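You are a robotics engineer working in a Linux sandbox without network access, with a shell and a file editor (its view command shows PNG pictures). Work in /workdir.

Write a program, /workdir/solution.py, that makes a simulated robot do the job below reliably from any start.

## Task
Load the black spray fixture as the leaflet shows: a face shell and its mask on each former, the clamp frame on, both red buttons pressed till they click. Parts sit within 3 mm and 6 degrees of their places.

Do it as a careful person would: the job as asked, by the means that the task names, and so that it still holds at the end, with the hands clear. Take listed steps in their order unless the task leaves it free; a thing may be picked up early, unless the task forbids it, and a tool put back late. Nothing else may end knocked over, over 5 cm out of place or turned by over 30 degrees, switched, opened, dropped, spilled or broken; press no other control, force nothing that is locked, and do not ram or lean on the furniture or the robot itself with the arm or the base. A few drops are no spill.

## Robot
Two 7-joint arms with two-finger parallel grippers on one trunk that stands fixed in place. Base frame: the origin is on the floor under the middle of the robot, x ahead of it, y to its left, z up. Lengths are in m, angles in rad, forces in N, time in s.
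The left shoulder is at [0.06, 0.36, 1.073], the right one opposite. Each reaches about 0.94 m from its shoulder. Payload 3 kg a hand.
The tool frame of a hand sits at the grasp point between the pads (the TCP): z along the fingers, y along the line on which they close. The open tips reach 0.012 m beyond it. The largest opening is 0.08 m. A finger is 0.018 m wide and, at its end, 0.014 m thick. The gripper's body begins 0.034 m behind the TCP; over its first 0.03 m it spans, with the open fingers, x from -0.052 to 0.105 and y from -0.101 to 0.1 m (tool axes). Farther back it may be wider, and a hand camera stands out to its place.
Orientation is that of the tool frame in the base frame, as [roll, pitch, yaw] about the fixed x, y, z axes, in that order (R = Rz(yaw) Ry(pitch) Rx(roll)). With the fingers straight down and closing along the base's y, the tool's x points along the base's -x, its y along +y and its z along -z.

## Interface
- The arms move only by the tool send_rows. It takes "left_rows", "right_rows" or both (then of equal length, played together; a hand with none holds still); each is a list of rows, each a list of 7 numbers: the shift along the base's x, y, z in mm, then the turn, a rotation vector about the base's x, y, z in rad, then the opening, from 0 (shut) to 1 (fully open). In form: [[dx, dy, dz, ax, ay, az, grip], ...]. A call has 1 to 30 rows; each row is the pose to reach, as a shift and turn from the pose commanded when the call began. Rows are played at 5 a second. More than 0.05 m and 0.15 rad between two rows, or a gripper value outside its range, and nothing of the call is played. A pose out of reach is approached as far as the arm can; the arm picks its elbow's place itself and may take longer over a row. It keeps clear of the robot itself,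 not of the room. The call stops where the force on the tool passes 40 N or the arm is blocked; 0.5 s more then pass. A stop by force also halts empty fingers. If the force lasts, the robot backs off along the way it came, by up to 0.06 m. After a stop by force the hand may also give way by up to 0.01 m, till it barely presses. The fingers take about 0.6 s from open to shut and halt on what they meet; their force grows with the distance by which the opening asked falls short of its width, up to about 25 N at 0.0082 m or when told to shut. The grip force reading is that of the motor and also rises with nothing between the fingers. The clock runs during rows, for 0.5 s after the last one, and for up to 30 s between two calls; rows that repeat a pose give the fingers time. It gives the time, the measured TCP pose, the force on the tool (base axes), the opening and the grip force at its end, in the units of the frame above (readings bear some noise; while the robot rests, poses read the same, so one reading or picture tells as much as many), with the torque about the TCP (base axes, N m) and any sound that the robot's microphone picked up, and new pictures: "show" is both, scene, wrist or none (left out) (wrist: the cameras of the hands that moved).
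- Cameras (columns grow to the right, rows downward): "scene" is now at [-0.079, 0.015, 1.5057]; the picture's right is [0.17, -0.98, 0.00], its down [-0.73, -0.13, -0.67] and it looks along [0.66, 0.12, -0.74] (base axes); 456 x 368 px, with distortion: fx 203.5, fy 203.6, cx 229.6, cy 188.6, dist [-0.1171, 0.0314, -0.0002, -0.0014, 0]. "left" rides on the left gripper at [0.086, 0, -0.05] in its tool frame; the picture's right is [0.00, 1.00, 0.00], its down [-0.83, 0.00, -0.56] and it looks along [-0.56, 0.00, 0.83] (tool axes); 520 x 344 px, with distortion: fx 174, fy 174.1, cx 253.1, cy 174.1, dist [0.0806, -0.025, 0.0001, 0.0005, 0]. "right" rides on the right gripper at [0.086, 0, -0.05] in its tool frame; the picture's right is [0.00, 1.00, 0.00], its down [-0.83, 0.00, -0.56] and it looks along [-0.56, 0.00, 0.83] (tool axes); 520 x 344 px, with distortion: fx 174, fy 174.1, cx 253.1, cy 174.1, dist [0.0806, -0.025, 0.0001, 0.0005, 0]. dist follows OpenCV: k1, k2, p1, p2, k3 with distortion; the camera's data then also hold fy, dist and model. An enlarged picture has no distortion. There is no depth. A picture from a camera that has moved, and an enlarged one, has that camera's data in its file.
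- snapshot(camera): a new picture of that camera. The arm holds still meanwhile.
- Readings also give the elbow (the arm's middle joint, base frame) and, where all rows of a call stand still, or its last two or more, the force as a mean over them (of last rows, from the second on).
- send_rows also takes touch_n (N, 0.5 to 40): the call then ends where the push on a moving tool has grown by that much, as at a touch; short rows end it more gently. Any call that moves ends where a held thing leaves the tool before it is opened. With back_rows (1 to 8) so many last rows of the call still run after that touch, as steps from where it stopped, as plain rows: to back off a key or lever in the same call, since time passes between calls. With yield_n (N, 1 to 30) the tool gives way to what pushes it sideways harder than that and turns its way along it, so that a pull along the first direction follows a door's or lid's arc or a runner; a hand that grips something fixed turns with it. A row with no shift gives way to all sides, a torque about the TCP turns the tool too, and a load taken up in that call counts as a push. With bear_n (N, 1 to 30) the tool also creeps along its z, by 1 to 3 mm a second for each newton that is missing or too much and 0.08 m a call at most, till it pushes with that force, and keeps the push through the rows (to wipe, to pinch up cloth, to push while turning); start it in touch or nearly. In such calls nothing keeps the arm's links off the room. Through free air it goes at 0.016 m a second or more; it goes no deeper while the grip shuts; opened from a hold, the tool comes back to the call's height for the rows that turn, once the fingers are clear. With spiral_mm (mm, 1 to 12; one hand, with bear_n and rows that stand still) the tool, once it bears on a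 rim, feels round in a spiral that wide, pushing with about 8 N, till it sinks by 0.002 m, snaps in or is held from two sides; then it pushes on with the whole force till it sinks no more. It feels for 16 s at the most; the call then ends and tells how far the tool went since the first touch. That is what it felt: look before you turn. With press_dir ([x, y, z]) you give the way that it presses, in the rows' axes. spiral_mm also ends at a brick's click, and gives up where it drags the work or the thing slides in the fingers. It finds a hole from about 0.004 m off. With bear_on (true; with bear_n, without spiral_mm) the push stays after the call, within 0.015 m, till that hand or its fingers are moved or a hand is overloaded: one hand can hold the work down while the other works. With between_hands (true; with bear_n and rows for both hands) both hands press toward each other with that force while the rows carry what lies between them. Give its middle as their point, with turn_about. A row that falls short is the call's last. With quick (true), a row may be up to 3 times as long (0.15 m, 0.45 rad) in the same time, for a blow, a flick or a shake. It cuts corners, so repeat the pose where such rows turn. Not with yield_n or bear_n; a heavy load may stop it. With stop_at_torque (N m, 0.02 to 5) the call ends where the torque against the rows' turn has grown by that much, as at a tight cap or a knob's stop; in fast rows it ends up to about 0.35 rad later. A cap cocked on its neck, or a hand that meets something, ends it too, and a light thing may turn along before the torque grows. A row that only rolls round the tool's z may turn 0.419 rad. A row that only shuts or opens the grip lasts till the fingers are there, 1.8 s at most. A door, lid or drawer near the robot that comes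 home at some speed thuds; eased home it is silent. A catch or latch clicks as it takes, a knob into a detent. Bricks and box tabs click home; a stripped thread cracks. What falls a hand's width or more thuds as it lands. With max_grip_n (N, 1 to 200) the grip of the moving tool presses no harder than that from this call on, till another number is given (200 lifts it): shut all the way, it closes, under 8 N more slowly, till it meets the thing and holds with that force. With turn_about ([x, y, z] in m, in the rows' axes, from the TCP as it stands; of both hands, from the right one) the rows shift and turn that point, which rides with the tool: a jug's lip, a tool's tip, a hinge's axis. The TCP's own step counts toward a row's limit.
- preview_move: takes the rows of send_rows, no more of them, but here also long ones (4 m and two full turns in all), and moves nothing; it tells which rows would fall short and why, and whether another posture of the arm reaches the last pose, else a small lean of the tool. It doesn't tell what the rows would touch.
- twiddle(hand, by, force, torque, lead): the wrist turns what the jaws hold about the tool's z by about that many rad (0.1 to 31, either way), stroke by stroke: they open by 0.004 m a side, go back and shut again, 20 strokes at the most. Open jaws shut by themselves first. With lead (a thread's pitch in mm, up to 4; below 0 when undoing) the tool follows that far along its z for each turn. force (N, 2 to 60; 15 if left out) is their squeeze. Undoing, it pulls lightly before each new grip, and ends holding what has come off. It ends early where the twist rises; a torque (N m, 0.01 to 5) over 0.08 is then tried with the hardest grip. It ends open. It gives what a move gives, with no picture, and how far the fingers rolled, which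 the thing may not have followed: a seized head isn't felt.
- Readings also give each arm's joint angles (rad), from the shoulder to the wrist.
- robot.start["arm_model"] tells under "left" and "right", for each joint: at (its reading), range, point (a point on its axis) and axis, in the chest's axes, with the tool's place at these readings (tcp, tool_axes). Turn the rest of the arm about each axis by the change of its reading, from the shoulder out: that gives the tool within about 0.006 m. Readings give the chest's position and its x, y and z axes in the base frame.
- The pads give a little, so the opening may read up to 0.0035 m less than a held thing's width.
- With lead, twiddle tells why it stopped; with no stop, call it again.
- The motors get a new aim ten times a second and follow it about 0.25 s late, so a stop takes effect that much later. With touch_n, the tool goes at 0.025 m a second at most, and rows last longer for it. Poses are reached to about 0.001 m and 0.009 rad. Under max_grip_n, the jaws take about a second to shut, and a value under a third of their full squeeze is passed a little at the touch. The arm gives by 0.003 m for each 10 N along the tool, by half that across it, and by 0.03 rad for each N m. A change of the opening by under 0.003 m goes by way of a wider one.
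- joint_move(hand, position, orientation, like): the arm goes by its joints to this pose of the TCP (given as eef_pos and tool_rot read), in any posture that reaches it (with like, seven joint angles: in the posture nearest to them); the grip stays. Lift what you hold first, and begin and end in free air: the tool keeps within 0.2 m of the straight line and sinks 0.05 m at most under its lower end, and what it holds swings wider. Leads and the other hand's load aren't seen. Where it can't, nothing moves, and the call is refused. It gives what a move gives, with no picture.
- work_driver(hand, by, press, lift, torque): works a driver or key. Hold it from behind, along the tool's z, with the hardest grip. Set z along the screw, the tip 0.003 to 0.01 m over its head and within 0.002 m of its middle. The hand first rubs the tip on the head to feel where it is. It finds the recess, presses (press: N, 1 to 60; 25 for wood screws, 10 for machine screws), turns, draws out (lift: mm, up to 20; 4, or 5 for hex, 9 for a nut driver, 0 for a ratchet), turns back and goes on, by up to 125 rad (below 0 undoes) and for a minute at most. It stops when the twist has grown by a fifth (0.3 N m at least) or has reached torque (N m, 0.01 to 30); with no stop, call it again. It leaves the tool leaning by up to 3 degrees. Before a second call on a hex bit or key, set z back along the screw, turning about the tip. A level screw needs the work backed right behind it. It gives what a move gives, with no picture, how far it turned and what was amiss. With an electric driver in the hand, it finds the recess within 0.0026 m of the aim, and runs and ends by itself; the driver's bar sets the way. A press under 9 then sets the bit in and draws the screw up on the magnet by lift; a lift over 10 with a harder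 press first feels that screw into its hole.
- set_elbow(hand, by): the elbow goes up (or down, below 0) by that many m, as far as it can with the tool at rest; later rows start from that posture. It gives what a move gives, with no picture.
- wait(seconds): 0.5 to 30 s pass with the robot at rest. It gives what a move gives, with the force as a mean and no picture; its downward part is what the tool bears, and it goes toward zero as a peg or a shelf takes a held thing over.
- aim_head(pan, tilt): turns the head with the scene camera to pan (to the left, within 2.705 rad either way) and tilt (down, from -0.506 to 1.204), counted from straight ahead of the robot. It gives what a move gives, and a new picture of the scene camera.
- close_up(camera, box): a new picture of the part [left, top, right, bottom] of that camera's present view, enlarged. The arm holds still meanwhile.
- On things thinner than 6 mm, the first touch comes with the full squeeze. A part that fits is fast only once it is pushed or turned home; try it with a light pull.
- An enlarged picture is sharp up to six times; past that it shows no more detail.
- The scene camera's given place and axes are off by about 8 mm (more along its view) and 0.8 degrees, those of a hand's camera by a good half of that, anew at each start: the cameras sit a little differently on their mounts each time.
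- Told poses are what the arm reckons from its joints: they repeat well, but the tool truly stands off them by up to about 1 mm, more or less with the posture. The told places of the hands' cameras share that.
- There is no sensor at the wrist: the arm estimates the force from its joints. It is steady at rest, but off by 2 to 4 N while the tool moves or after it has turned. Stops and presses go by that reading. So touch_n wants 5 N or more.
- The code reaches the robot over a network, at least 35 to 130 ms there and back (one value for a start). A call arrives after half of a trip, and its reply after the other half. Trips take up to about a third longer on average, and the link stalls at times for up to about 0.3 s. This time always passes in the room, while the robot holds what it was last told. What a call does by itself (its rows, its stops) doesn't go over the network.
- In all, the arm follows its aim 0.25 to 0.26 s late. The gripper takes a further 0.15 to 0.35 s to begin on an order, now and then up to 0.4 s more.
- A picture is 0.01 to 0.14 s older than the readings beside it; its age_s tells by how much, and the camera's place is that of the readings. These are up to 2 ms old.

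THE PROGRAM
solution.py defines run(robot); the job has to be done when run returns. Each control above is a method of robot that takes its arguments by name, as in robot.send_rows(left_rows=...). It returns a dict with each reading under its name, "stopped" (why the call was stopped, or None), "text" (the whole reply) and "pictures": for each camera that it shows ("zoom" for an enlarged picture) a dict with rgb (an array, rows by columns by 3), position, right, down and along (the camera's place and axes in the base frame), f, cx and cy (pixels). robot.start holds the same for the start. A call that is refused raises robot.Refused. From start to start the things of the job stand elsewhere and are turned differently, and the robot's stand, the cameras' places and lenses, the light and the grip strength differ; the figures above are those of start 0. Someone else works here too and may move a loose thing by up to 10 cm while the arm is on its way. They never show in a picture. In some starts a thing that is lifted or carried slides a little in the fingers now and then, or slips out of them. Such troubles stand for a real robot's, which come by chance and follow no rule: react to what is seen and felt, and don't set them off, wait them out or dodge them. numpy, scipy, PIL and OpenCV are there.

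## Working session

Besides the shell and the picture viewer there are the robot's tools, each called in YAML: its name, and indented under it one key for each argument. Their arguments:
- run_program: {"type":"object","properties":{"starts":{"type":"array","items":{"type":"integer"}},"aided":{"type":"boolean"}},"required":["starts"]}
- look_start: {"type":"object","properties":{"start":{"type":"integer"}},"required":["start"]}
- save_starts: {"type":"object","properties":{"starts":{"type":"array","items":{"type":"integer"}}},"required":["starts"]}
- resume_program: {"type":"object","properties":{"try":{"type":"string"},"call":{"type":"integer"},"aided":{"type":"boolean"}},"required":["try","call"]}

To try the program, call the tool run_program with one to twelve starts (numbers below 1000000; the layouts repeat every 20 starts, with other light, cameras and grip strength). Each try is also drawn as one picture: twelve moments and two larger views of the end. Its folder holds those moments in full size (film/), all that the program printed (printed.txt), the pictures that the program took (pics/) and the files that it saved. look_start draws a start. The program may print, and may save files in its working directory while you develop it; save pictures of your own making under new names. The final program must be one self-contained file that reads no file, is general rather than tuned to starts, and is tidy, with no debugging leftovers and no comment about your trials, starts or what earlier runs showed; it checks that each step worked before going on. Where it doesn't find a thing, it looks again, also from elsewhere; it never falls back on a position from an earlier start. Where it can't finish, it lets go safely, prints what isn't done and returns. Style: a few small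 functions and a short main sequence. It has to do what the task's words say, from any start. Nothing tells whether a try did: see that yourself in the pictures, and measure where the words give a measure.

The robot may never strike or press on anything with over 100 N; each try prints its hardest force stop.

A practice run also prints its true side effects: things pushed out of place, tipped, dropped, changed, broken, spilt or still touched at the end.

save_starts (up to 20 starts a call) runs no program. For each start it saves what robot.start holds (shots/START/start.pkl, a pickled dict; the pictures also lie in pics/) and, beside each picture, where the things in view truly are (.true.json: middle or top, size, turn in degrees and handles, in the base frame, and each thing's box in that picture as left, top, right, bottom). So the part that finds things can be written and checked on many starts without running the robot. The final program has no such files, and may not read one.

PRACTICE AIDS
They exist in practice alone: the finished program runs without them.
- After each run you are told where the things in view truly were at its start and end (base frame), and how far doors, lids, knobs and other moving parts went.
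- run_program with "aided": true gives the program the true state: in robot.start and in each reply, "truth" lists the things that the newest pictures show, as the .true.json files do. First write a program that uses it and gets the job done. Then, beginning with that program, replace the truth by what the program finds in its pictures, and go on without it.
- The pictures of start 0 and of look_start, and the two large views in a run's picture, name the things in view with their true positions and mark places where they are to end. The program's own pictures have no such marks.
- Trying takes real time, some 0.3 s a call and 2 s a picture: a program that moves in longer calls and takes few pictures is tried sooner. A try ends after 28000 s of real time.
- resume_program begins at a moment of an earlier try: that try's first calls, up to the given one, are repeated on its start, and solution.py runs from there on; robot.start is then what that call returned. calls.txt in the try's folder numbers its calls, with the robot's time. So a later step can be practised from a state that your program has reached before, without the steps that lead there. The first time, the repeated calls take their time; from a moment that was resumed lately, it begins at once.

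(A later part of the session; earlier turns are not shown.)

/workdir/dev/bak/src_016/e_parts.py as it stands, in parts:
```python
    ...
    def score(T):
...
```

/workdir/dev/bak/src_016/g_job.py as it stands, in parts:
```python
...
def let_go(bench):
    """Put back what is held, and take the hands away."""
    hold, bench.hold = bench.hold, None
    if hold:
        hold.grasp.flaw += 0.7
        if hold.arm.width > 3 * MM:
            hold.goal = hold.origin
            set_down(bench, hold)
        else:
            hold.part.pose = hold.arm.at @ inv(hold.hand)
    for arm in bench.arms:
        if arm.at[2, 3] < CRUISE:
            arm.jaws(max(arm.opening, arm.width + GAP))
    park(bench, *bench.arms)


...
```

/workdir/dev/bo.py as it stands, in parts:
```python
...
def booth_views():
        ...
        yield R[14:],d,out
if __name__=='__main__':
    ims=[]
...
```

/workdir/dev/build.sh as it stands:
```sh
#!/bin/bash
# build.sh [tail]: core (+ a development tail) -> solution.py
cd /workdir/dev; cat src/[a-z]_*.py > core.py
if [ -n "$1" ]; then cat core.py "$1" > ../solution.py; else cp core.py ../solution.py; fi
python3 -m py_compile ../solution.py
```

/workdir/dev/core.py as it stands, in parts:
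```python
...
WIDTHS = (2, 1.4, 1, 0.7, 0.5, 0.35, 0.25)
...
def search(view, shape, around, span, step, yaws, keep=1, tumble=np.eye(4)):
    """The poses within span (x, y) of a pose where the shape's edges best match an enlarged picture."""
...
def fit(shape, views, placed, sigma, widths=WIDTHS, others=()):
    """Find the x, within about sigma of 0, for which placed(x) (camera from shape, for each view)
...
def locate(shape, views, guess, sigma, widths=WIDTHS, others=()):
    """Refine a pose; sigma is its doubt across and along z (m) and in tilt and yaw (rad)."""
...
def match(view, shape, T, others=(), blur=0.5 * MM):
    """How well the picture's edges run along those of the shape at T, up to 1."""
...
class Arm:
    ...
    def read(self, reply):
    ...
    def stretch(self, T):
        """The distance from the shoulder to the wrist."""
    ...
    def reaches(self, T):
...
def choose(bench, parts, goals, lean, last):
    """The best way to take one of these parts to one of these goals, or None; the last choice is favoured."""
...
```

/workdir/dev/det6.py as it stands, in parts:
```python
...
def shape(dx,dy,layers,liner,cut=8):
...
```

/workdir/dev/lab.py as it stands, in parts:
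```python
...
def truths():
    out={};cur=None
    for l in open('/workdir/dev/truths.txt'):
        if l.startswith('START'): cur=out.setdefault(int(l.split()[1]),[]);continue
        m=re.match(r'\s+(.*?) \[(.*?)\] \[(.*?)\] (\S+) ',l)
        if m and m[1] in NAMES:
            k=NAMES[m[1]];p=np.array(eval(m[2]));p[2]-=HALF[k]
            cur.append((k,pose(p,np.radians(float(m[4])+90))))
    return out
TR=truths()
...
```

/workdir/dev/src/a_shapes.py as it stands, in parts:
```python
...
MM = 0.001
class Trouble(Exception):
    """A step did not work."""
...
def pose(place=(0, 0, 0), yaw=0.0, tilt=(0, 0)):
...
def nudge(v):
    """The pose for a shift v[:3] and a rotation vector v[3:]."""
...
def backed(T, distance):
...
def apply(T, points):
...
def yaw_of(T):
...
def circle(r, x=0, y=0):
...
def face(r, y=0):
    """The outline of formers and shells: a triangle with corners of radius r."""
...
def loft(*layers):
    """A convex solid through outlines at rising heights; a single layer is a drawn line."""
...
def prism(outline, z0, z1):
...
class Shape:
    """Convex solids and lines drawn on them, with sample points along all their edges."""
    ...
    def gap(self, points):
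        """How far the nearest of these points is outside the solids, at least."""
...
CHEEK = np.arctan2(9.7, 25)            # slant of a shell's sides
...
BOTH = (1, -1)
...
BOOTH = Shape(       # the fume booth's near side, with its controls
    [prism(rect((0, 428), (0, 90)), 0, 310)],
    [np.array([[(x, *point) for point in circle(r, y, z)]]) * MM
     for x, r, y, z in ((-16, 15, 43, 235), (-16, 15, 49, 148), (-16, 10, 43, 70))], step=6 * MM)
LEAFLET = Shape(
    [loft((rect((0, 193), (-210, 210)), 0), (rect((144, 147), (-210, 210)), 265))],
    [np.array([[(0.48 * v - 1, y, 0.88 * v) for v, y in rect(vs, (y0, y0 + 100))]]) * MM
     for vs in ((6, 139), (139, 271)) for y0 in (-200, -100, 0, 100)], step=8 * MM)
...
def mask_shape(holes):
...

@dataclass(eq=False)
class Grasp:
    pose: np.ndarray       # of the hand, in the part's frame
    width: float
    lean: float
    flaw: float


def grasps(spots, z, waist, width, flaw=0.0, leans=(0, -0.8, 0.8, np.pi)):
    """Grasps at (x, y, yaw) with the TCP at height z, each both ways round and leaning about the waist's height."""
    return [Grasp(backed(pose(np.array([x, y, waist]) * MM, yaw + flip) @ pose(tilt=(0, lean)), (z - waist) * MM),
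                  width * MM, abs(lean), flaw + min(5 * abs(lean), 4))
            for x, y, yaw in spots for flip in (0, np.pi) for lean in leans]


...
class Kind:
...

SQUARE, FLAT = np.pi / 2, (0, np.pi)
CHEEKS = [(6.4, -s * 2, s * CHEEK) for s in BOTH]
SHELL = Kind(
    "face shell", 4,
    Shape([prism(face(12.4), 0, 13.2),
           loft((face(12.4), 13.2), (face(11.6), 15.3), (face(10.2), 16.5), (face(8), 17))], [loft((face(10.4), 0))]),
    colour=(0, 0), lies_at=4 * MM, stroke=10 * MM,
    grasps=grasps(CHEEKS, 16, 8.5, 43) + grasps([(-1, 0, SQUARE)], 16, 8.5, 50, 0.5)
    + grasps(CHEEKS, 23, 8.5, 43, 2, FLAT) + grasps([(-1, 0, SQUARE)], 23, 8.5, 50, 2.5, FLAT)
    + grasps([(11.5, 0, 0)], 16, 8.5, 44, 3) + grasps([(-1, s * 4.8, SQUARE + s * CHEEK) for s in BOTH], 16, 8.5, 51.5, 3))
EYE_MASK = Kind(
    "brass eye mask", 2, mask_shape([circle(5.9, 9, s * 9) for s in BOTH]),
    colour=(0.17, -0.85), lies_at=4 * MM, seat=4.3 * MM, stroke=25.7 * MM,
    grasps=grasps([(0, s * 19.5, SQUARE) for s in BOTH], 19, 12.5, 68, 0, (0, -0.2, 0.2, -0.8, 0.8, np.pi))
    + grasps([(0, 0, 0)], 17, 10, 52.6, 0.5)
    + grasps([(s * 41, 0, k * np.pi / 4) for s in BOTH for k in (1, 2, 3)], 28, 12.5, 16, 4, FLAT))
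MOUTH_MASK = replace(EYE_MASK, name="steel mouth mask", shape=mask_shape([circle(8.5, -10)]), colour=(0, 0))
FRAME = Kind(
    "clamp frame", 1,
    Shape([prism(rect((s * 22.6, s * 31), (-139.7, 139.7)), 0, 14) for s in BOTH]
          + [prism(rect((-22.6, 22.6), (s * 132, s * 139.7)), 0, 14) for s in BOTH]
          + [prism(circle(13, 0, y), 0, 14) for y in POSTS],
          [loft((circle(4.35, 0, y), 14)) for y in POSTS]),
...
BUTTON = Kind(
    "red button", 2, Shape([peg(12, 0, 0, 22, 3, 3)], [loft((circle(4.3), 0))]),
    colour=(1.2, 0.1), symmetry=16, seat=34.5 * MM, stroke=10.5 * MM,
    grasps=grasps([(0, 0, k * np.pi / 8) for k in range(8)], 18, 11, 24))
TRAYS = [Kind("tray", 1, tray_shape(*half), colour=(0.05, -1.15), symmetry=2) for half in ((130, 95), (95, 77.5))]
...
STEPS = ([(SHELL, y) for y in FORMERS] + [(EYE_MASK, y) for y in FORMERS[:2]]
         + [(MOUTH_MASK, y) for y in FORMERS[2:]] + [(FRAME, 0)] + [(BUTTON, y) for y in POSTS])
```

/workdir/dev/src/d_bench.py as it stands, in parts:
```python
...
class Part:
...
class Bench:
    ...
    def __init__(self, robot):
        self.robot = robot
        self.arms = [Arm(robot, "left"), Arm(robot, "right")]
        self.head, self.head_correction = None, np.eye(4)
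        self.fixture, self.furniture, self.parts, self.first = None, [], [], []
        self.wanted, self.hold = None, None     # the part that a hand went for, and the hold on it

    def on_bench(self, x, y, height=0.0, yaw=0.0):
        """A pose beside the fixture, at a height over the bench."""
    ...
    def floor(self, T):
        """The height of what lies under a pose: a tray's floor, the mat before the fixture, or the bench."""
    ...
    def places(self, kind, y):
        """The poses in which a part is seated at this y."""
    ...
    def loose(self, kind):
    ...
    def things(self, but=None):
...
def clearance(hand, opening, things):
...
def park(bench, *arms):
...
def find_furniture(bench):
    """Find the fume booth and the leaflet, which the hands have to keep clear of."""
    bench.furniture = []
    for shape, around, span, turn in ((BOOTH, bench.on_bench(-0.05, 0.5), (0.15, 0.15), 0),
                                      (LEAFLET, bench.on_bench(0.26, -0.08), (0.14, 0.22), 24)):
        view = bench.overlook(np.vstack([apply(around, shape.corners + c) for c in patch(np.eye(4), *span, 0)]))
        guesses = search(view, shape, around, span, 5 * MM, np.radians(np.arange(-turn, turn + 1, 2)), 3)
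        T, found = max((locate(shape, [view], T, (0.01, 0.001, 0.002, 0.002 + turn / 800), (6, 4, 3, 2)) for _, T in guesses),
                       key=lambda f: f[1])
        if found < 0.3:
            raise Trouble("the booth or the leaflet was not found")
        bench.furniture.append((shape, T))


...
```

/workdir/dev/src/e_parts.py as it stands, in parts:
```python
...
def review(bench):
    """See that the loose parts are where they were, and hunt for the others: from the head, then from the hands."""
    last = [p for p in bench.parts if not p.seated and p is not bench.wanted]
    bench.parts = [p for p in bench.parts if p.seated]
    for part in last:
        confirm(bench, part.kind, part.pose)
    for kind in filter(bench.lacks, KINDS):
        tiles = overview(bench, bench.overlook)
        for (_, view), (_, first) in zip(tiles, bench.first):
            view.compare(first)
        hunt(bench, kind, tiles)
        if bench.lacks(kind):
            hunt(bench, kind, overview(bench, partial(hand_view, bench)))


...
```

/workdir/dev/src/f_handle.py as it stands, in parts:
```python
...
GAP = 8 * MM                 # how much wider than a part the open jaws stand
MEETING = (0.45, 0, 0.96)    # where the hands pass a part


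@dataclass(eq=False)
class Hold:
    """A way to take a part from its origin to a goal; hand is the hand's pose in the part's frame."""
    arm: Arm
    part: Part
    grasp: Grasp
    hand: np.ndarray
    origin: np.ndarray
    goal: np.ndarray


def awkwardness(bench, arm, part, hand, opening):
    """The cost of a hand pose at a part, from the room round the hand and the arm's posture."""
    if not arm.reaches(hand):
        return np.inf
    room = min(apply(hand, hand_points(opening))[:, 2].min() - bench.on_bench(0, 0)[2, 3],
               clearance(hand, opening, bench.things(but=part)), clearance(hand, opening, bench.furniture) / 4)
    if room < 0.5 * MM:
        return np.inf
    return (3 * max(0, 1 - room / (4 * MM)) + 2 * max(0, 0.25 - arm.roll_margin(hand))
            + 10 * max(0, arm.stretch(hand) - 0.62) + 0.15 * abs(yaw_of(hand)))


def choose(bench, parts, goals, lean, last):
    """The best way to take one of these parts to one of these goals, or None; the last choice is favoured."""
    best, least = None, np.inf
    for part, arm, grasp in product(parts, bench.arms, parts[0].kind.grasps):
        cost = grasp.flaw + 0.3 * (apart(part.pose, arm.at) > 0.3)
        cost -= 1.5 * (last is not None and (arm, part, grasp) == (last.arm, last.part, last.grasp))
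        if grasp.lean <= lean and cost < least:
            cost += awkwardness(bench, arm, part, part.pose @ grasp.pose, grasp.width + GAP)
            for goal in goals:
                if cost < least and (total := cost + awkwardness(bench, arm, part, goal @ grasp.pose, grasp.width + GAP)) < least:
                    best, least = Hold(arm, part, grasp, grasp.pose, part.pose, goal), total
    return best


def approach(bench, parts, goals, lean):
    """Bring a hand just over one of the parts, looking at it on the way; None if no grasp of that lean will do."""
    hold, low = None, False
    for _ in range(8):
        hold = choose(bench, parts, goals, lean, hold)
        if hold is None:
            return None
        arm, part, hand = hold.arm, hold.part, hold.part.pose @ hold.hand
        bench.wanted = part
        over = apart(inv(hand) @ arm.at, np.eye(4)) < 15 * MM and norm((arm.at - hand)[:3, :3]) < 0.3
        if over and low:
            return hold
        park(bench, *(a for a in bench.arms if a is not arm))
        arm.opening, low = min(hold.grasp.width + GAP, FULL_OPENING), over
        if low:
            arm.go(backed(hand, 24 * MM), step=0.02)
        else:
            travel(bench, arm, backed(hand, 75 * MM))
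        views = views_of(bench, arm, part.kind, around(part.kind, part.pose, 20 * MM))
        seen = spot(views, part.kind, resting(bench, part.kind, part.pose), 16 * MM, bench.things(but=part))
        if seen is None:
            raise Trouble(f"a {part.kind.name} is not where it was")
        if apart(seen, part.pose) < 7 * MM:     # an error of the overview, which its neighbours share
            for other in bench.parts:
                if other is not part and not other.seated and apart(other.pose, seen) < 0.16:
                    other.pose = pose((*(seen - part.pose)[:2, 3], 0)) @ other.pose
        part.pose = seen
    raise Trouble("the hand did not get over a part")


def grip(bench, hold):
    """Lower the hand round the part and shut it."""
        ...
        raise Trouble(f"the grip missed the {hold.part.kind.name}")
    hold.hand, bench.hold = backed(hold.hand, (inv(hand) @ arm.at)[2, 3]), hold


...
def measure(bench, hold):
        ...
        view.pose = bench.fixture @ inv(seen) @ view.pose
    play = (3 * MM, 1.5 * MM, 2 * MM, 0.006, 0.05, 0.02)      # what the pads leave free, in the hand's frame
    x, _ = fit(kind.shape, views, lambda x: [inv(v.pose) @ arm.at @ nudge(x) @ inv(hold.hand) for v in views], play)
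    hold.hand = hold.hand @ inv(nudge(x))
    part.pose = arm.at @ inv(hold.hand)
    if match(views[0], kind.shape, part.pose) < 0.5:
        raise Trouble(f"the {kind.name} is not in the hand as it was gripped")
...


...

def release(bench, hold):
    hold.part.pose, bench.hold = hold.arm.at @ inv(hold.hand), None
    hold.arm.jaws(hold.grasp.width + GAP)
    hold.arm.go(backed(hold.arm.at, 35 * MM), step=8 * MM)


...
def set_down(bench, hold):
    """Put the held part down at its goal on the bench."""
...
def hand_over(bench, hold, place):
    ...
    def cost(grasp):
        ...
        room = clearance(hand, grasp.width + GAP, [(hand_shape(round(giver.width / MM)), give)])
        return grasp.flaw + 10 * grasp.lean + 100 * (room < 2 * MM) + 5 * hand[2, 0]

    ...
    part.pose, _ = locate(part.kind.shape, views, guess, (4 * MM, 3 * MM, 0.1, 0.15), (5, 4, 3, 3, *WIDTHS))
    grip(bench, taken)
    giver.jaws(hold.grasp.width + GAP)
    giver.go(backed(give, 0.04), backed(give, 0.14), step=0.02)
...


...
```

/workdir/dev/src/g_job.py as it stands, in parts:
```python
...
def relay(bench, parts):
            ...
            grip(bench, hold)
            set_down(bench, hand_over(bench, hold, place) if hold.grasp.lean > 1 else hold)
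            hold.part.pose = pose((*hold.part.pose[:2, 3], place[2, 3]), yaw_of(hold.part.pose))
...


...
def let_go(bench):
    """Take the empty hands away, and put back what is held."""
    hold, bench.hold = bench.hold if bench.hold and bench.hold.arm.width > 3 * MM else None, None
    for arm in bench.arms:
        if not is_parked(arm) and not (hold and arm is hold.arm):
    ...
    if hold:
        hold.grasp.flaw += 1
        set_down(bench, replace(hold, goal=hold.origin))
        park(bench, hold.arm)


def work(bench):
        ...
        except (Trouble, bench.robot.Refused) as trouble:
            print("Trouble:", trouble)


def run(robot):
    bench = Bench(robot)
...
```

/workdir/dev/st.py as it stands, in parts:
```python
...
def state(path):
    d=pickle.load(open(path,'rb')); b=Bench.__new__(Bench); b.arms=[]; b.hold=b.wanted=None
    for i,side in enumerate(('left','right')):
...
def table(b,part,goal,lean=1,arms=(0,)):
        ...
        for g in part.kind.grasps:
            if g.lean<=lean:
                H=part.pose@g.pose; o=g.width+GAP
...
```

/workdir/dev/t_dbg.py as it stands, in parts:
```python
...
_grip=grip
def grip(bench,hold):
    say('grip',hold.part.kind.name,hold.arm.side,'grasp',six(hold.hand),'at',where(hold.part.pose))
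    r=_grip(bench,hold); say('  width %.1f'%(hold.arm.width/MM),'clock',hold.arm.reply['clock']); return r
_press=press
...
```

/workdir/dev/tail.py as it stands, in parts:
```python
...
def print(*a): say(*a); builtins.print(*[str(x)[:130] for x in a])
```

View /workdir/dev/a.png

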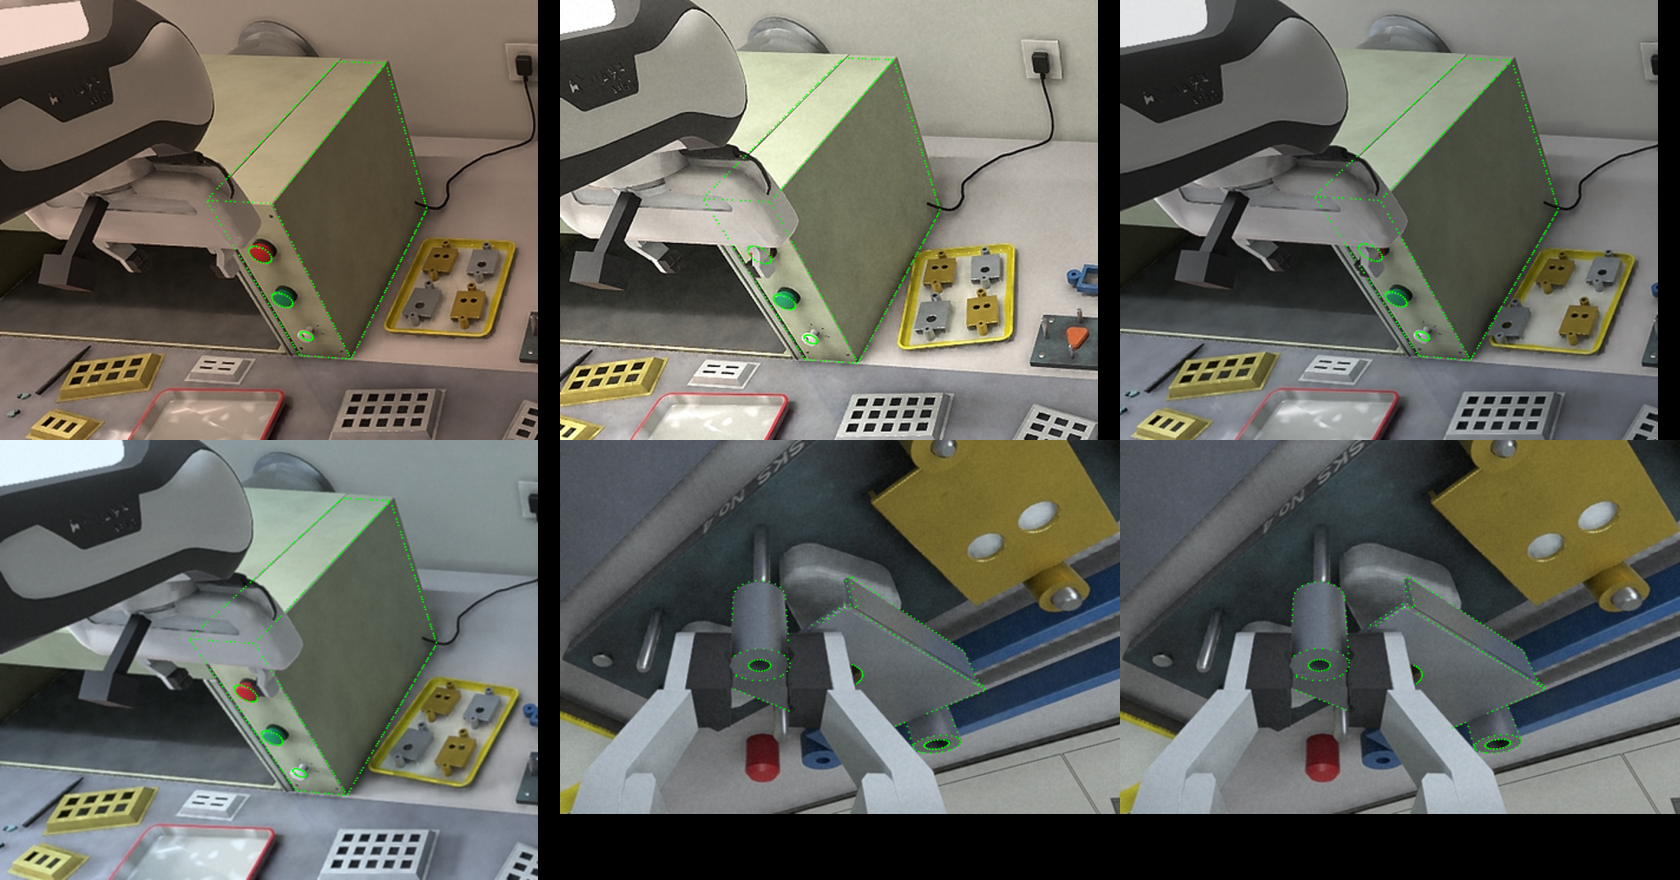

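```bash
cd /workdir/dev; python3 - <<'E'
p='src/d_bench.py'; s=open(p).read()
a=s.index("        T, found = max((locate(shape, [view], T, (0.01, 0.001"); b=s.index("        bench.furniture.append")
s=s[:a]+'''        score = partial(match, view, shape, blur=2 * MM)
        T = max((locate(shape, [view], T, (0.01, 0.001, 0.002, 0.002 + turn / 800), (6, 4, 3, 2))[0] for _, T in guesses), key=score)
        if score(T) < 0.3:
            raise Trouble("the booth or the leaflet was not found")
'''+s[b:]
open(p,'w').write(s)
p='src/f_handle.py'; s=open(p).read()
a=s.index("    play = (3 * MM"); b=s.index("    part.pose = arm.at @ inv(hold.hand)\n    if match")
s=s[:a]+'''
    def held(x):
        return arm.at @ nudge(x) @ inv(hold.hand)

    small, large = (fit(kind.shape, views, lambda x: [inv(v.pose) @ held(x) for v in views], play, widths)[0]
                    for play, widths in ((PLAY, WIDTHS), (PLAY * (2, 1, 2, 3, 3, 5), (6, 5, 4, 3, *WIDTHS))))
    slid = match(views[0], kind.shape, held(large)) > match(views[0], kind.shape, held(small)) + 0.08
    hold.hand = hold.hand @ inv(nudge(large if slid else small))
'''+s[b:]
s=s.replace('''MEETING = (0.45, 0, 0.96)    # where the hands pass a part
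''','''MEETING = (0.45, 0, 0.96)    # where the hands pass a part
PLAY = np.array([3 * MM, 1.5 * MM, 2 * MM, 0.006, 0.05, 0.02])     # of a part between the pads, in the hand's frame
''')
s=s.replace("clearance(hand, opening, bench.furniture) / 4)","clearance(hand, opening, bench.furniture) / 4 - MM)")
open(p,'w').write(s)
E
./build.sh; cat > x.py <<'E'
from bo import *
for n,d,(v,w) in booth_views():
    A=d['F']@pose((0.26,-0.08,-0.012))
    g=search(w,LEAFLET,A,(0.14,0.22),5*MM,np.radians(np.arange(-24,25,2)),3)
    f=[locate(LEAFLET,[w],T,(0.01,0.001,0.002,0.032),(6,4,3,2)) for _,T in g]
    print(n,' | '.join('%.2f %.2f %.2f (%.0f %.0f)'%(s,fo,match(w,LEAFLET,T,blur=2*MM),*(T-d['F'])[:2,3]/MM) for (s,_),(T,fo) in zip(g,f)))
E
python3 x.py | head -12; grep -c START truths.txt; grep -A22 "START 4$\|START 4 " truths.txt | cut -c1-150; ls /workdir/runs/*/survey.pkl | wc -l
```

```text
015_start0 0.68 0.73 0.64 (262 -49) | 0.54 0.60 0.47 (270 -149) | 0.51 0.63 0.48 (254 47)
015_start2 0.63 0.76 0.60 (248 -34) | 0.52 0.61 0.36 (252 65) | 0.49 0.64 0.41 (248 -130)
015_start4 0.61 0.76 0.56 (235 -127) | 0.52 0.64 0.38 (219 -229) | 0.42 0.62 0.32 (239 -27)
015_start6 0.66 0.75 0.54 (240 -27) | 0.53 0.66 0.46 (238 -131) | 0.49 0.61 0.45 (243 68)
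015_start8 0.63 0.74 0.57 (231 -63) | 0.54 0.64 0.40 (232 37) | 0.53 0.64 0.48 (230 -165)
015_start9 0.65 0.73 0.62 (270 -11) | 0.51 0.62 0.42 (253 -111) | 0.45 0.59 0.36 (285 87)
016_start0 0.64 0.70 0.59 (264 -50) | 0.55 0.62 0.49 (268 -155) | 0.50 0.61 0.39 (256 45)
016_start1 0.62 0.73 0.54 (227 -113) | 0.54 0.63 0.46 (229 -217) | 0.52 0.63 0.39 (232 -13)
016_start10 0.62 0.78 0.57 (217 -52) | 0.48 0.65 0.45 (215 -153) | 0.47 0.63 0.32 (214 47)
016_start11 0.64 0.76 0.53 (257 -43) | 0.54 0.67 0.41 (244 -144) | 0.52 0.63 0.32 (270 56)
016_start12 0.55 0.76 0.50 (251 -107) | 0.50 0.64 0.39 (247 -207) | 0.47 0.63 0.29 (253 -4)
016_start13 0.67 0.75 0.64 (246 -109) | 0.57 0.65 0.51 (249 -212) | 0.56 0.66 0.47 (236 -8)
20
START 4 [0.5204, 0.1635, 1.0568] [0.5159, -0.3149, 1.0839] [-0.0001, -0.0, 1.0729] [0.164, 0.836]
    blue clamp frame [0.697, 0.125, 0.769] [0.33, 0.062, 0.014] -91.0 0 [0.762, 0.776] {}
    brass eye mask [0.613, 0.398, 0.765] [0.053, 0.097, 0.022] -87.0 0 [0.754, 0.776] {}
    brass eye mask [0.732, 0.481, 0.765] [0.053, 0.097, 0.022] -92.0 0 [0.754, 0.776] {}
    red clamp button [0.692, -0.077, 0.761] [0.024, 0.024, 0.022] -128.0 0 [0.75, 0.772] {}
    red clamp button [0.696, -0.231, 0.761] [0.024, 0.024, 0.022] 137.0 0 [0.75, 0.772] {}
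    steel mouth mask [0.597, 0.515, 0.765] [0.053, 0.097, 0.022] -86.0 0 [0.754, 0.776] {}
    steel mouth mask [0.747, 0.393, 0.765] [0.053, 0.097, 0.022] -88.0 0 [0.754, 0.776] {}
    steel paint mask with 15 windows [0.41, 0.45, 0.761] [0.16, 0.1, 0.016] -84.0 0 [0.753, 0.769] {}
    steel paint mask with 9 windows [0.4, 0.2, 0.76] [0.12, 0.09, 0.014] -104.0 0 [0.753, 0.767] {}
    tray of face masks [0.673, 0.439, 0.757] [0.19, 0.26, 0.014] -90.0 0 [0.75, 0.764] {}
    tray of face shells [0.551, -0.195, 0.757] [0.155, 0.19, 0.014] -90.0 0 [0.75, 0.764] {}
    white face shell [0.509, -0.229, 0.762] [0.044, 0.05, 0.017] -105.0 0 [0.754, 0.771] {}
    white face shell [0.509, -0.161, 0.762] [0.044, 0.05, 0.017] -78.0 0 [0.754, 0.771] {}
    white face shell [0.591, -0.229, 0.762] [0.044, 0.05, 0.017] -70.0 0 [0.754, 0.771] {}
    white face shell [0.591, -0.161, 0.762] [0.044, 0.05, 0.017] -98.0 0 [0.754, 0.771] {}
    wooden rest [0.697, 0.125, 0.756] [0.196, 0.08, 0.012] -91.0 0 [0.75, 0.762] {}
START 5 [0.5105, 0.1016, 1.0299] [0.5511, -0.3121, 1.043] [-0.0001, 0.0001, 1.073] [0.098, 0.843]
    blue clamp frame [0.724, 0.113, 0.769] [0.33, 0.062, 0.014] -91.0 0 [0.762, 0.776] {}
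    brass eye mask [0.661, 0.368, 0.765] [0.053, 0.097, 0.022] -91.0 0 [0.754, 0.776] {}
    brass eye mask [0.785, 0.442, 0.765] [0.053, 0.097, 0.022] -96.0 0 [0.754, 0.776] {}
    red clamp button [0.705, -0.226, 0.761] [0.024, 0.024, 0.022] 179.0 0 [0.75, 0.772] {}
    red clamp button [0.708, -0.145, 0.761] [0.024, 0.024, 0.022] -96.0 0 [0.75, 0.772] {}
11
```

```bash
cd /workdir/dev; cat > cov.py <<'E'
from st import *
def layouts():
    out={}
    for l in open('truths.txt'):
        if l.startswith('START'): cur=out.setdefault(int(l.split()[1]),{});continue
        m=re.match(r'\s+(.*?) \[(.*?)\] \[(.*?)\] (\S+) ',l)
        if m: cur[m[1]]=(np.array(eval(m[2])),float(m[4]))
    return out
L=layouts()
def bench(n):
    b=state('/workdir/runs/025_start4/state_1.pkl'); l=L[n]
    pm=l['steel paint mask with 9 windows'][0] if 'steel paint mask with 9 windows' in l else None
    if pm is None: return None
    b.fixture=pose((pm[0]+0.19,pm[1]-0.1,0.762)); b.furniture=[(BOOTH,b.on_bench(-0.07,0.455))]
    lf=l.get('masking leaflet')
    b.furniture.append((LEAFLET,pose((*lf[0][:2],0.75),np.radians(lf[1]+90))@pose((-0.0965,0,0)) if lf else b.on_bench(0.22,-0.08)))
    b.parts=[Part(k,T) for k,T in TR[n]]
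    for k,name in zip(TRAYS,('tray of face masks','tray of face shells')):
        if name in l: b.parts.append(Part(k,pose((*l[name][0][:2],0.75),np.radians(l[name][1]+90))))
    return b
def feasible(b,p):
    ys=[y for k,y in STEPS if k is p.kind]; res=[]
    saved=b.parts
    for y in ys[:1]+ys[-1:]:
        i=STEPS.index((p.kind,y)); b.parts=saved+[Part(k,b.places(k,yy)[0],True) for k,yy in STEPS[:i]]
        h=choose(b,[p],b.places(p.kind,y)[:4],0.4,None)
        res.append(h)
    b.parts=saved
    if all(res): return 'direct %.1f'%max(h.grasp.flaw for h in res)
    place=b.on_bench(-0.16,-0.08,3*MM)
    for goals,lean,tag in (([place],0.4,'relay'),([place@pose(yaw=y) for y in np.arange(-2,2.1,.5)],1,'turned')):
        h=choose(b,[p],goals,lean,None)
        if h: return '%s %.1f'%(tag,h.grasp.flaw)
    return 'NONE'
if __name__=='__main__':
    from collections import Counter
    rng=np.random.default_rng(0); C=Counter()
    for n in L:
        b=bench(n)
        if b is None: print(n,'?'); continue
        r=[(p.kind.name[:5],feasible(b,p)) for p in b.parts if p.kind not in TRAYS]
        print(n,len(b.parts),[x for x in r if x[1] not in('direct 0.0','direct 0.5')])
        for t in range(int(sys.argv[1])):
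            p=rng.choice([p for p in b.parts if p.kind not in (*TRAYS,FRAME)]); T0=p.pose
            for _ in range(50):
                a=rng.uniform(0,7); T=pose(rng.uniform(.03,.1)*np.array([np.cos(a),np.sin(a),0]))@T0@pose(yaw=rng.normal(0,.4)); T[2,3]=b.floor(T)
                pts=apply(T,p.kind.shape.points)
                if min(s.gap(apply(inv(W),pts)) for s,W in b.things(but=p)+b.furniture)>3*MM: break
            else: continue
            p.pose=T; f=feasible(b,p); C[p.kind.name[:5] if p.kind not in(EYE_MASK,MOUTH_MASK) else 'mask',f]+=1
            if f=='NONE': print('   NONE',n,p.kind.name,(inv(b.fixture)@T)[:2,3],np.degrees(yaw_of(T)).round())
            p.pose=T0
    for k in sorted(C): print(k,C[k])
E
time python3 cov.py 25
```

```text
0 13 [('red b', 'relay 0.0'), ('red b', 'relay 0.0'), ('steel', 'direct 4.0'), ('face ', 'direct 2.0'), ('face ', 'direct 2.0'), ('face ', 'relay 0.5'), ('face ', 'direct 2.0')]
1 13 [('red b', 'relay 0.0'), ('red b', 'relay 0.0'), ('face ', 'direct 2.0'), ('face ', 'direct 2.0'), ('face ', 'relay 0.5')]
2 12 [('brass', 'direct 1.0'), ('face ', 'direct 2.0'), ('face ', 'direct 2.0'), ('face ', 'relay 0.5'), ('face ', 'direct 2.0')]
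   NONE 2 face shell [-0.026 -0.28 ] -38.0
3 12 [('clamp', 'direct 1.0'), ('red b', 'relay 0.0'), ('red b', 'relay 0.0'), ('face ', 'direct 2.0'), ('face ', 'direct 2.0'), ('face ', 'direct 2.0'), ('face ', 'relay 0.5')]
4 13 [('red b', 'relay 0.0'), ('steel', 'NONE'), ('steel', 'direct 4.0'), ('face ', 'direct 2.0'), ('face ', 'direct 2.0'), ('face ', 'relay 0.5')]
5 12 [('red b', 'relay 0.0'), ('red b', 'relay 0.0'), ('face ', 'direct 2.0'), ('face ', 'direct 2.0'), ('face ', 'relay 0.5'), ('face ', 'direct 2.0')]
   NONE 5 face shell [ 0.039 -0.206] 1.0
6 13 [('red b', 'relay 0.0'), ('red b', 'NONE'), ('face ', 'direct 2.0'), ('face ', 'direct 2.0'), ('face ', 'direct 2.0'), ('face ', 'direct 2.0')]
   NONE 6 red button [ 0.244 -0.307] -78.0
7 13 [('red b', 'relay 0.0'), ('red b', 'relay 0.0'), ('face ', 'direct 2.0'), ('face ', 'direct 2.0'), ('face ', 'relay 0.5')]
   NONE 7 face shell [-0.044 -0.281] -13.0
8 12 [('clamp', 'direct 1.0'), ('red b', 'relay 0.0'), ('face ', 'direct 2.0'), ('face ', 'direct 2.0'), ('face ', 'relay 0.5')]
9 13 [('face ', 'direct 2.0'), ('face ', 'relay 0.5'), ('face ', 'direct 2.0')]
10 12 [('face ', 'direct 2.0'), ('face ', 'direct 2.0'), ('face ', 'relay 0.5')]
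11 13 [('face ', 'direct 2.0'), ('face ', 'direct 2.0'), ('face ', 'relay 0.5')]
12 13 [('clamp', 'direct 1.0'), ('red b', 'relay 0.0'), ('face ', 'direct 2.0'), ('face ', 'direct 2.0'), ('face ', 'direct 2.0'), ('face ', 'direct 2.0')]
13 12 [('face ', 'direct 2.0'), ('face ', 'direct 2.0'), ('face ', 'relay 0.5')]
14 13 [('face ', 'direct 2.0'), ('face ', 'direct 2.0'), ('face ', 'direct 2.0'), ('face ', 'direct 2.0')]
15 12 [('red b', 'relay 0.0'), ('red b', 'relay 0.0'), ('face ', 'direct 2.0'), ('face ', 'direct 2.0'), ('face ', 'relay 0.5')]
16 13 [('face ', 'direct 2.0'), ('face ', 'direct 2.0'), ('face ', 'relay 0.5')]
   NONE 16 face shell [ 0.061 -0.196] -40.0
   NONE 16 red button [ 0.201 -0.201] 106.0
   NONE 16 face shell [-0.038 -0.285] 41.0
   NONE 16 steel mouth mask [0.077 0.405] -24.0
17 13 [('clamp', 'direct 1.0'), ('red b', 'relay 0.0'), ('face ', 'direct 2.0'), ('face ', 'relay 0.0'), ('face ', 'relay 2.0')]
18 13 [('face ', 'direct 2.0'), ('face ', 'direct 2.0'), ('face ', 'relay 0.5')]
19 12 [('face ', 'direct 2.0'), ('face ', 'direct 2.0'), ('face ', 'relay 0.5')]
   NONE 19 steel mouth mask [0.151 0.412] -23.0
('face ', 'NONE') 5
('face ', 'direct 0.0') 69
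('face ', 'direct 2.0') 7
('face ', 'relay 0.0') 44
('face ', 'relay 0.5') 45
('face ', 'relay 2.0') 1
('face ', 'relay 2.5') 4
('face ', 'relay 3.0') 6
('mask', 'NONE') 2
('mask', 'direct 0.0') 125
('mask', 'direct 1.0') 13
('mask', 'direct 4.0') 15
('red b', 'NONE') 2
('red b', 'direct 0.0') 41
('red b', 'relay 0.0') 43
('red b', 'turned 4.0') 4
real	5m59.675s
user	5m54.082s
sys	0m0.161s
```

```bash
cd /workdir/dev; grep -A16 "START 6 " truths.txt | grep "button\|leaflet" | cut -c1-150; grep "grip red\|RELAY" ../runs/016_start6/log.txt | cut -c1-150; cat > x.py <<'E'
from cov import *
b=state('/workdir/runs/016_start6/state_1.pkl'); print(b.furniture[1][1][:3,3],np.degrees(yaw_of(b.furniture[1][1])))
for p in b.loose(BUTTON): print(p.pose[:3,3],feasible(b,p))
b=bench(6); print(b.furniture[1][1][:3,3],np.degrees(yaw_of(b.furniture[1][1])))
for p in b.loose(BUTTON): print(p.pose[:3,3],feasible(b,p))
b=state('/workdir/runs/016_start6/state_1.pkl'); p=max(b.loose(BUTTON),key=lambda p:p.pose[0,3]); a=b.arms[1]
for g in BUTTON.grasps:
    H=p.pose@g.pose
    if g.lean<1 and a.reaches(H) and clearance(H,.032,b.furniture)>-0.004: print(six(g.pose),'stretch %.3f furn %.1f things %.1f'%(a.stretch(H),clearance(H,.032,b.furniture)/MM,clearance(H,.032,b.things(but=p))/MM))
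E
python3 x.py
```

```text
    red clamp button [0.71, -0.12, 0.761] [0.024, 0.024, 0.022] 109.0 0 [0.75, 0.772] {}
    red clamp button [0.804, -0.179, 0.761] [0.024, 0.024, 0.022] 179.0 0 [0.75, 0.772] {}
    red stop button of the right fume booth [0.508, 0.598, 0.985] None None None None {'handles': [[0.5, 0.598, 0.985]], 'moves': 'slides', 'axis': [1
 691 grip red button right grasp [0.0 0.0 17.0|0.0 0.0 0.0] at (0.7097 -0.1189 0.7501 y-1 t0.1)
 733 grip red button left grasp [0.0 0.0 17.0|0.0 0.0 0.0] at (0.4023 0.0196 0.7502 y-5 t0.2)
 786 grip red button right grasp [0.0 0.0 17.0|0.0 0.0 0.0] at (0.8037 -0.1787 0.7499 y-3 t0.1)
[0.838 0.071 0.75 ] -1.7257534664437773
[ 0.805 -0.18   0.75 ] relay 0.0
[ 0.71 -0.12  0.75] relay 0.0
[0.81 0.02 0.75] 0.0
[ 0.71 -0.12  0.75] relay 0.0
[ 0.804 -0.179  0.75 ] NONE
[0.0 0.0 18.0|0 0 0] stretch 0.686 furn 17.9 things 31.0
[-5.0 0.0 15.9|0 -46 0] stretch 0.555 furn 20.9 things 27.0
[0.0 0.0 18.0|0 0 180] stretch 0.686 furn 17.9 things 40.0
[-5.0 0.0 15.9|-70 0 166] stretch 0.555 furn 20.9 things 27.0
[0.0 0.0 18.0|0 0 22] stretch 0.686 furn 13.4 things 30.0
[-4.6 -1.9 15.9|9 -45 21] stretch 0.552 furn 27.0 things 11.8
[-4.6 -1.9 15.9|62 12 -146] stretch 0.552 furn 27.0 things 11.8
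[0.0 0.0 18.0|0 0 45] stretch 0.686 furn 13.0 things 30.0
[-3.6 -3.6 15.9|18 -43 43] stretch 0.575 furn 30.6 things 9.8
[-3.6 -3.6 15.9|53 22 -126] stretch 0.575 furn 40.6 things 9.8
[0.0 0.0 18.0|0 0 68] stretch 0.686 furn 21.8 things 30.0
[-1.9 -4.6 15.9|27 -40 64] stretch 0.620 furn 37.0 things 36.1
[0.0 0.0 18.0|-0 -0 -113] stretch 0.686 furn 0.7 things 30.0
[-1.9 -4.6 15.9|45 30 -106] stretch 0.620 furn 46.1 things 36.1
[0.0 0.0 18.0|0 0 90] stretch 0.686 furn 7.5 things 30.0
[-0.0 -5.0 15.9|36 -36 85] stretch 0.676 furn 31.2 things 46.4
[0.0 0.0 18.0|-0 -0 -90] stretch 0.686 furn 7.5 things 30.0
[-0.0 -5.0 15.9|36 36 -85] stretch 0.676 furn 51.5 things 46.4
[-3.6 3.6 15.9|-53 22 126] stretch 0.634 furn -3.3 things 11.6
[-3.6 3.6 15.9|-18 -43 -43] stretch 0.634 furn -3.3 things -2.1
[0.0 0.0 18.0|0 0 158] stretch 0.686 furn -1.1 things 40.0
[-4.6 1.9 15.9|-62 12 146] stretch 0.585 furn 14.0 things 11.2
[0.0 0.0 18.0|0 0 -23] stretch 0.686 furn -1.1 things 30.0
[-4.6 1.9 15.9|-9 -45 -21] stretch 0.585 furn 14.0 things -9.0
```

```bash
cd /workdir/dev; python3 - <<'E'
p='src/a_shapes.py'; s=open(p).read()
a=s.index('SQUARE, FLAT ='); b=s.index('MOUTH_MASK = replace')
s=s[:a]+'''SQUARE, FLAT = np.pi / 2, (0, np.pi)
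CHEEKS = [(6.4, -s * 2, s * CHEEK) for s in BOTH]
SHELL_SPANS = ((CHEEKS, 43, 0), ([(-1, 0, SQUARE)], 50, 0.5), ([(11.5, 0, 0)], 44, 3),
               ([(-1, s * 4.8, SQUARE + s * CHEEK) for s in BOTH], 51.5, 3))
SHELL = Kind(
    "face shell", 4,
    Shape([prism(face(12.4), 0, 13.2),
           loft((face(12.4), 13.2), (face(11.6), 15.3), (face(10.2), 16.5), (face(8), 17))], [loft((face(10.4), 0))]),
    colour=(0, 0), lies_at=4 * MM, stroke=10 * MM,
    grasps=[grasp for spots, width, flaw in SHELL_SPANS for z, shallow, leans in ((16, 0, LEANS), (23, 2, FLAT), (26.5, 7, [0]))
            for grasp in grasps(spots, z, 8.5, width, flaw + shallow, leans)])
ENDS = [(0, s * 19.5, SQUARE) for s in BOTH]
BOSSES = [(s * 41, 0, k * np.pi / 8) for s in BOTH for k in range(8)]
EYE_MASK = Kind(
    "brass eye mask", 2, mask_shape([circle(5.9, 9, s * 9) for s in BOTH]),
    colour=(0.17, -0.85), lies_at=4 * MM, seat=4.3 * MM, stroke=25.7 * MM,
    grasps=grasps(ENDS, 19, 12.5, 68, 0, (*LEANS, -0.2, 0.2)) + grasps(ENDS, 23, 14, 68, 3, (0, -0.2, 0.2))
    + grasps([(0, 0, 0)], 17, 10, 52.6, 0.5) + grasps(BOSSES, 28, 12.5, 16, 4, FLAT) + grasps(BOSSES, 28.5, 19, 16, 4, (-0.3, 0.3)))
'''+s[b:]
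s=s.replace('''def grasps(spots, z, waist, width, flaw=0.0, leans=(0, -0.8, 0.8, np.pi)):''','''LEANS = (0, -0.8, 0.8, np.pi)


def grasps(spots, z, waist, width, flaw=0.0, leans=LEANS):''')
open(p,'w').write(s)
p='src/f_handle.py'; s=open(p).read()
s=s.replace("for part, arm, grasp in product(parts, bench.arms, parts[0].kind.grasps):","for grasp, part, arm in product(sorted(parts[0].kind.grasps, key=lambda g: g.flaw), parts, bench.arms):")
open(p,'w').write(s)
p='src/g_job.py'; s=open(p).read()
s=s.replace("0.3)","0.35)")
open(p,'w').write(s)
p='cov.py'; s=open(p).read()
s=s.replace("for y in ys[:1]+ys[-1:]:","for y in ys[-1:]:").replace("b.parts=saved+[","b.parts=[q for q in saved if q is p or q.kind is not p.kind]+[").replace("else b.on_bench(0.22,-0.08)","else b.on_bench(0.25,-0.03)").replace("(*TRAYS,FRAME)","(*TRAYS,FRAME,BUTTON)")
open(p,'w').write(s)
E
grep -n "0.35" src/g_job.py; ./build.sh; time python3 cov.py 40
```

```text
12:    for goals, lean in (([place], 0.35), (turned, 1), (tipped, 1), ([p.pose for p in parts if p.pose[2, 2] < 0], np.pi)):
27:    hold = approach(bench, parts, places, 0.35) or approach(bench, relay(bench, parts), places, 0.35)
57:        if not covered and match(view, part.kind.shape, part.pose, bench.things(but=part), blur=MM) < 0.35:
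0 13 [('steel', 'direct 4.0'), ('face ', 'direct 2.0'), ('face ', 'direct 2.0'), ('face ', 'direct 2.0'), ('face ', 'direct 2.0')]
1 13 [('face ', 'direct 2.0'), ('face ', 'direct 2.0'), ('face ', 'direct 2.0')]
   NONE 1 face shell [ 0.095 -0.258] -16.0
2 12 [('brass', 'direct 1.0'), ('face ', 'direct 2.0'), ('face ', 'direct 2.0'), ('face ', 'direct 2.0')]
   NONE 2 steel mouth mask [0.065 0.406] -58.0
3 12 [('clamp', 'direct 1.0'), ('face ', 'direct 2.0'), ('face ', 'direct 2.0'), ('face ', 'direct 2.0')]
4 13 [('steel', 'direct 3.0'), ('steel', 'direct 4.0'), ('face ', 'direct 2.0'), ('face ', 'direct 2.0'), ('face ', 'direct 2.0')]
5 12 [('face ', 'direct 2.0'), ('face ', 'direct 2.0')]
6 13 [('face ', 'direct 2.0'), ('face ', 'direct 2.0'), ('face ', 'direct 2.0'), ('face ', 'direct 2.0')]
7 13 [('face ', 'direct 2.0'), ('face ', 'direct 2.0'), ('face ', 'direct 2.0')]
8 12 [('face ', 'direct 2.0'), ('face ', 'direct 2.0'), ('face ', 'direct 2.0')]
   NONE 8 face shell [ 0.116 -0.316] 15.0
9 13 [('face ', 'direct 2.0'), ('face ', 'direct 2.0'), ('face ', 'direct 2.0')]
10 12 [('face ', 'direct 2.0'), ('face ', 'direct 2.0'), ('face ', 'direct 2.0')]
11 13 [('face ', 'direct 2.0'), ('face ', 'direct 2.0'), ('face ', 'direct 2.0')]
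12 13 [('face ', 'direct 2.0'), ('face ', 'direct 2.0'), ('face ', 'direct 2.0'), ('face ', 'direct 2.0')]
13 12 [('face ', 'direct 2.0'), ('face ', 'direct 2.0'), ('face ', 'direct 2.0')]
14 13 [('face ', 'direct 2.0'), ('face ', 'direct 2.0'), ('face ', 'direct 2.0'), ('face ', 'direct 2.0')]
15 12 [('face ', 'direct 2.0'), ('face ', 'direct 2.0'), ('face ', 'direct 2.0')]
16 13 [('face ', 'direct 2.0'), ('face ', 'direct 2.0'), ('face ', 'direct 2.0')]
17 13 [('face ', 'direct 2.0'), ('face ', 'direct 2.0')]
18 13 [('face ', 'direct 2.0'), ('face ', 'direct 2.0'), ('face ', 'direct 2.0')]
   NONE 18 steel mouth mask [0.043 0.42 ] -3.0
19 12 [('face ', 'direct 2.0'), ('face ', 'direct 2.0'), ('face ', 'direct 2.0')]
('face ', 'NONE') 2
('face ', 'direct 0.0') 266
('face ', 'direct 2.0') 16
('face ', 'direct 7.0') 62
('face ', 'relay 0.5') 42
('face ', 'relay 3.0') 7
('mask', 'NONE') 2
('mask', 'direct 0.0') 201
('mask', 'direct 1.0') 24
('mask', 'direct 4.0') 25
('mask', 'direct 5.5') 8
real	3m2.412s
user	3m2.213s
sys	0m0.108s
```

```bash
cd /workdir/dev; python3 - <<'E'
def sub(p,*pairs):
    s=open(p).read()
    for a,b in pairs:
        assert a in s,(p,a); s=s.replace(a,b)
    open(p,'w').write(s)
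sub('src/a_shapes.py',
('''    width: float
    lean: float
    flaw: float
''','''    width: float
    use: int
    flaw: float
'''),
('''@dataclass(eq=False)
class Grasp:''','''SEATING, MOVING, FLIPPING = range(3)      # what a grasp is good for
LEANS = (0, -0.8, 0.8, np.pi)


@dataclass(eq=False)
class Grasp:'''),
('''LEANS = (0, -0.8, 0.8, np.pi)


def grasps(''','def grasps('),
('''    return [Grasp(backed(pose(np.array([x, y, waist]) * MM, yaw + flip) @ pose(tilt=(0, lean)), (z - waist) * MM),
                  width * MM, abs(lean), flaw + min(5 * abs(lean), 4))
''','''    return [Grasp(backed(pose(np.array([x, y, waist]) * MM, yaw + flip) @ pose(tilt=(0, lean)), (z - waist) * MM), width * MM,
                  FLIPPING if lean == np.pi else MOVING if abs(lean) > 0.3 or flaw > 6 else SEATING, flaw + min(5 * abs(lean), 4))
'''))
sub('src/d_bench.py',
("        self.wanted, self.hold = None, None     # the part that a hand went for, and the hold on it\n","        self.hold = None       # the latest that a hand went for\n"))
sub('src/e_parts.py',
("if not p.seated and p is not bench.wanted]","if not p.seated and not (bench.hold and p is bench.hold.part)]"))
sub('src/f_handle.py',
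("    goal: np.ndarray\n","    goal: np.ndarray\n    shut: bool = False\n"),
("def choose(bench, parts, goals, lean, last):","def choose(bench, parts, goals, use, last):"),
("if grasp.lean <= lean and","if grasp.use <= use and"),
("def approach(bench, parts, goals, lean):","def approach(bench, parts, goals, use):"),
("None if no grasp of that lean will do","None if no grasp for that use will do"),
("hold = choose(bench, parts, goals, lean, hold)","hold = choose(bench, parts, goals, use, hold)"),
("        bench.wanted = part\n","        bench.hold = hold\n"),
("    hold.hand, bench.hold = backed(hold.hand, (inv(hand) @ arm.at)[2, 3]), hold\n","    hold.hand, hold.shut = backed(hold.hand, (inv(hand) @ arm.at)[2, 3]), True\n"),
("    hold.part.pose, bench.hold = hold.arm.at @ inv(hold.hand), None\n","    hold.part.pose, hold.shut = hold.arm.at @ inv(hold.hand), False\n"),
("def release(bench, hold):","def release(hold):"),
("release(bench, hold)","release(hold)"),
("def grip(bench, hold):","def grip(hold):"),
("    grip(bench, taken)\n","    grip(taken)\n    bench.hold = taken\n"),
("10 * grasp.lean","10 * grasp.use"))
sub('src/g_job.py',
("for goals, lean in (([place], 0.35), (turned, 1), (tipped, 1), ([p.pose for p in parts if p.pose[2, 2] < 0], np.pi)):",
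 "inverted = [p.pose for p in parts if p.pose[2, 2] < 0]\n    for goals, use in (([place], SEATING), (turned, MOVING), (tipped, MOVING), (inverted, FLIPPING)):"),
("approach(bench, parts, goals, lean)","approach(bench, parts, goals, use)"),
("grip(bench, hold)","grip(hold)"),
("if hold.grasp.lean > 1 else","if hold.grasp.use == FLIPPING else"),
("places, 0.35)","places, SEATING)"),
("    hold, bench.hold = bench.hold if bench.hold and bench.hold.arm.width > 3 * MM else None, None\n",
 "    hold = bench.hold if bench.hold and bench.hold.shut and bench.hold.arm.width > 3 * MM else None\n"),
("        hold.grasp.flaw += 1\n        set_down(bench, replace(hold, goal=hold.origin))\n        park(bench, hold.arm)\n",
 "        hold.goal = hold.origin\n        set_down(bench, hold)\n        park(bench, hold.arm)\n"),
("            print(\"Trouble:\", trouble)\n","            print(\"Trouble:\", trouble)\n            if bench.hold:\n                bench.hold.grasp.flaw += 1\n"))
sub('t_dbg.py',("def grip(bench,hold):","def grip(hold):"),("_grip(bench,hold)","_grip(hold)"),("b.hold=b.wanted=None","b.hold=None"))
sub('st.py',("g.lean<=lean","g.use<=lean"))
sub('cov.py',("[:4],0.4,None","[:4],0,None"),("([place],0.4,","([place],0,"))
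E
sed -n '/^def let_go/,/^def run/p' src/g_job.py
```

```text
def let_go(bench):
    """Take the empty hands away, and put back what is held."""
    hold = bench.hold if bench.hold and bench.hold.shut and bench.hold.arm.width > 3 * MM else None
    for arm in bench.arms:
        if not is_parked(arm) and not (hold and arm is hold.arm):
            arm.jaws(max(arm.opening, arm.width + GAP))
            arm.move(backed(arm.at, 35 * MM), step=0.01)
            park(bench, arm)
    if hold:
        hold.goal = hold.origin
        set_down(bench, hold)
        park(bench, hold.arm)


def work(bench):
    """Load the parts layer by layer; after a mishap, let go and look for them anew."""
    for attempt in range(12):
        try:
            if attempt or any(map(bench.lacks, KINDS)):
                let_go(bench)
                review(bench)
            for _, layer in groupby(bench.to_do(), key=lambda step: step[0].seat):
                if sum(load(bench, kind, y) for kind, y in layer):
                    inspect(bench)
            return
        except (Trouble, bench.robot.Refused) as trouble:
            print("Trouble:", trouble)
            if bench.hold:
                bench.hold.grasp.flaw += 1


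def run(robot):
```

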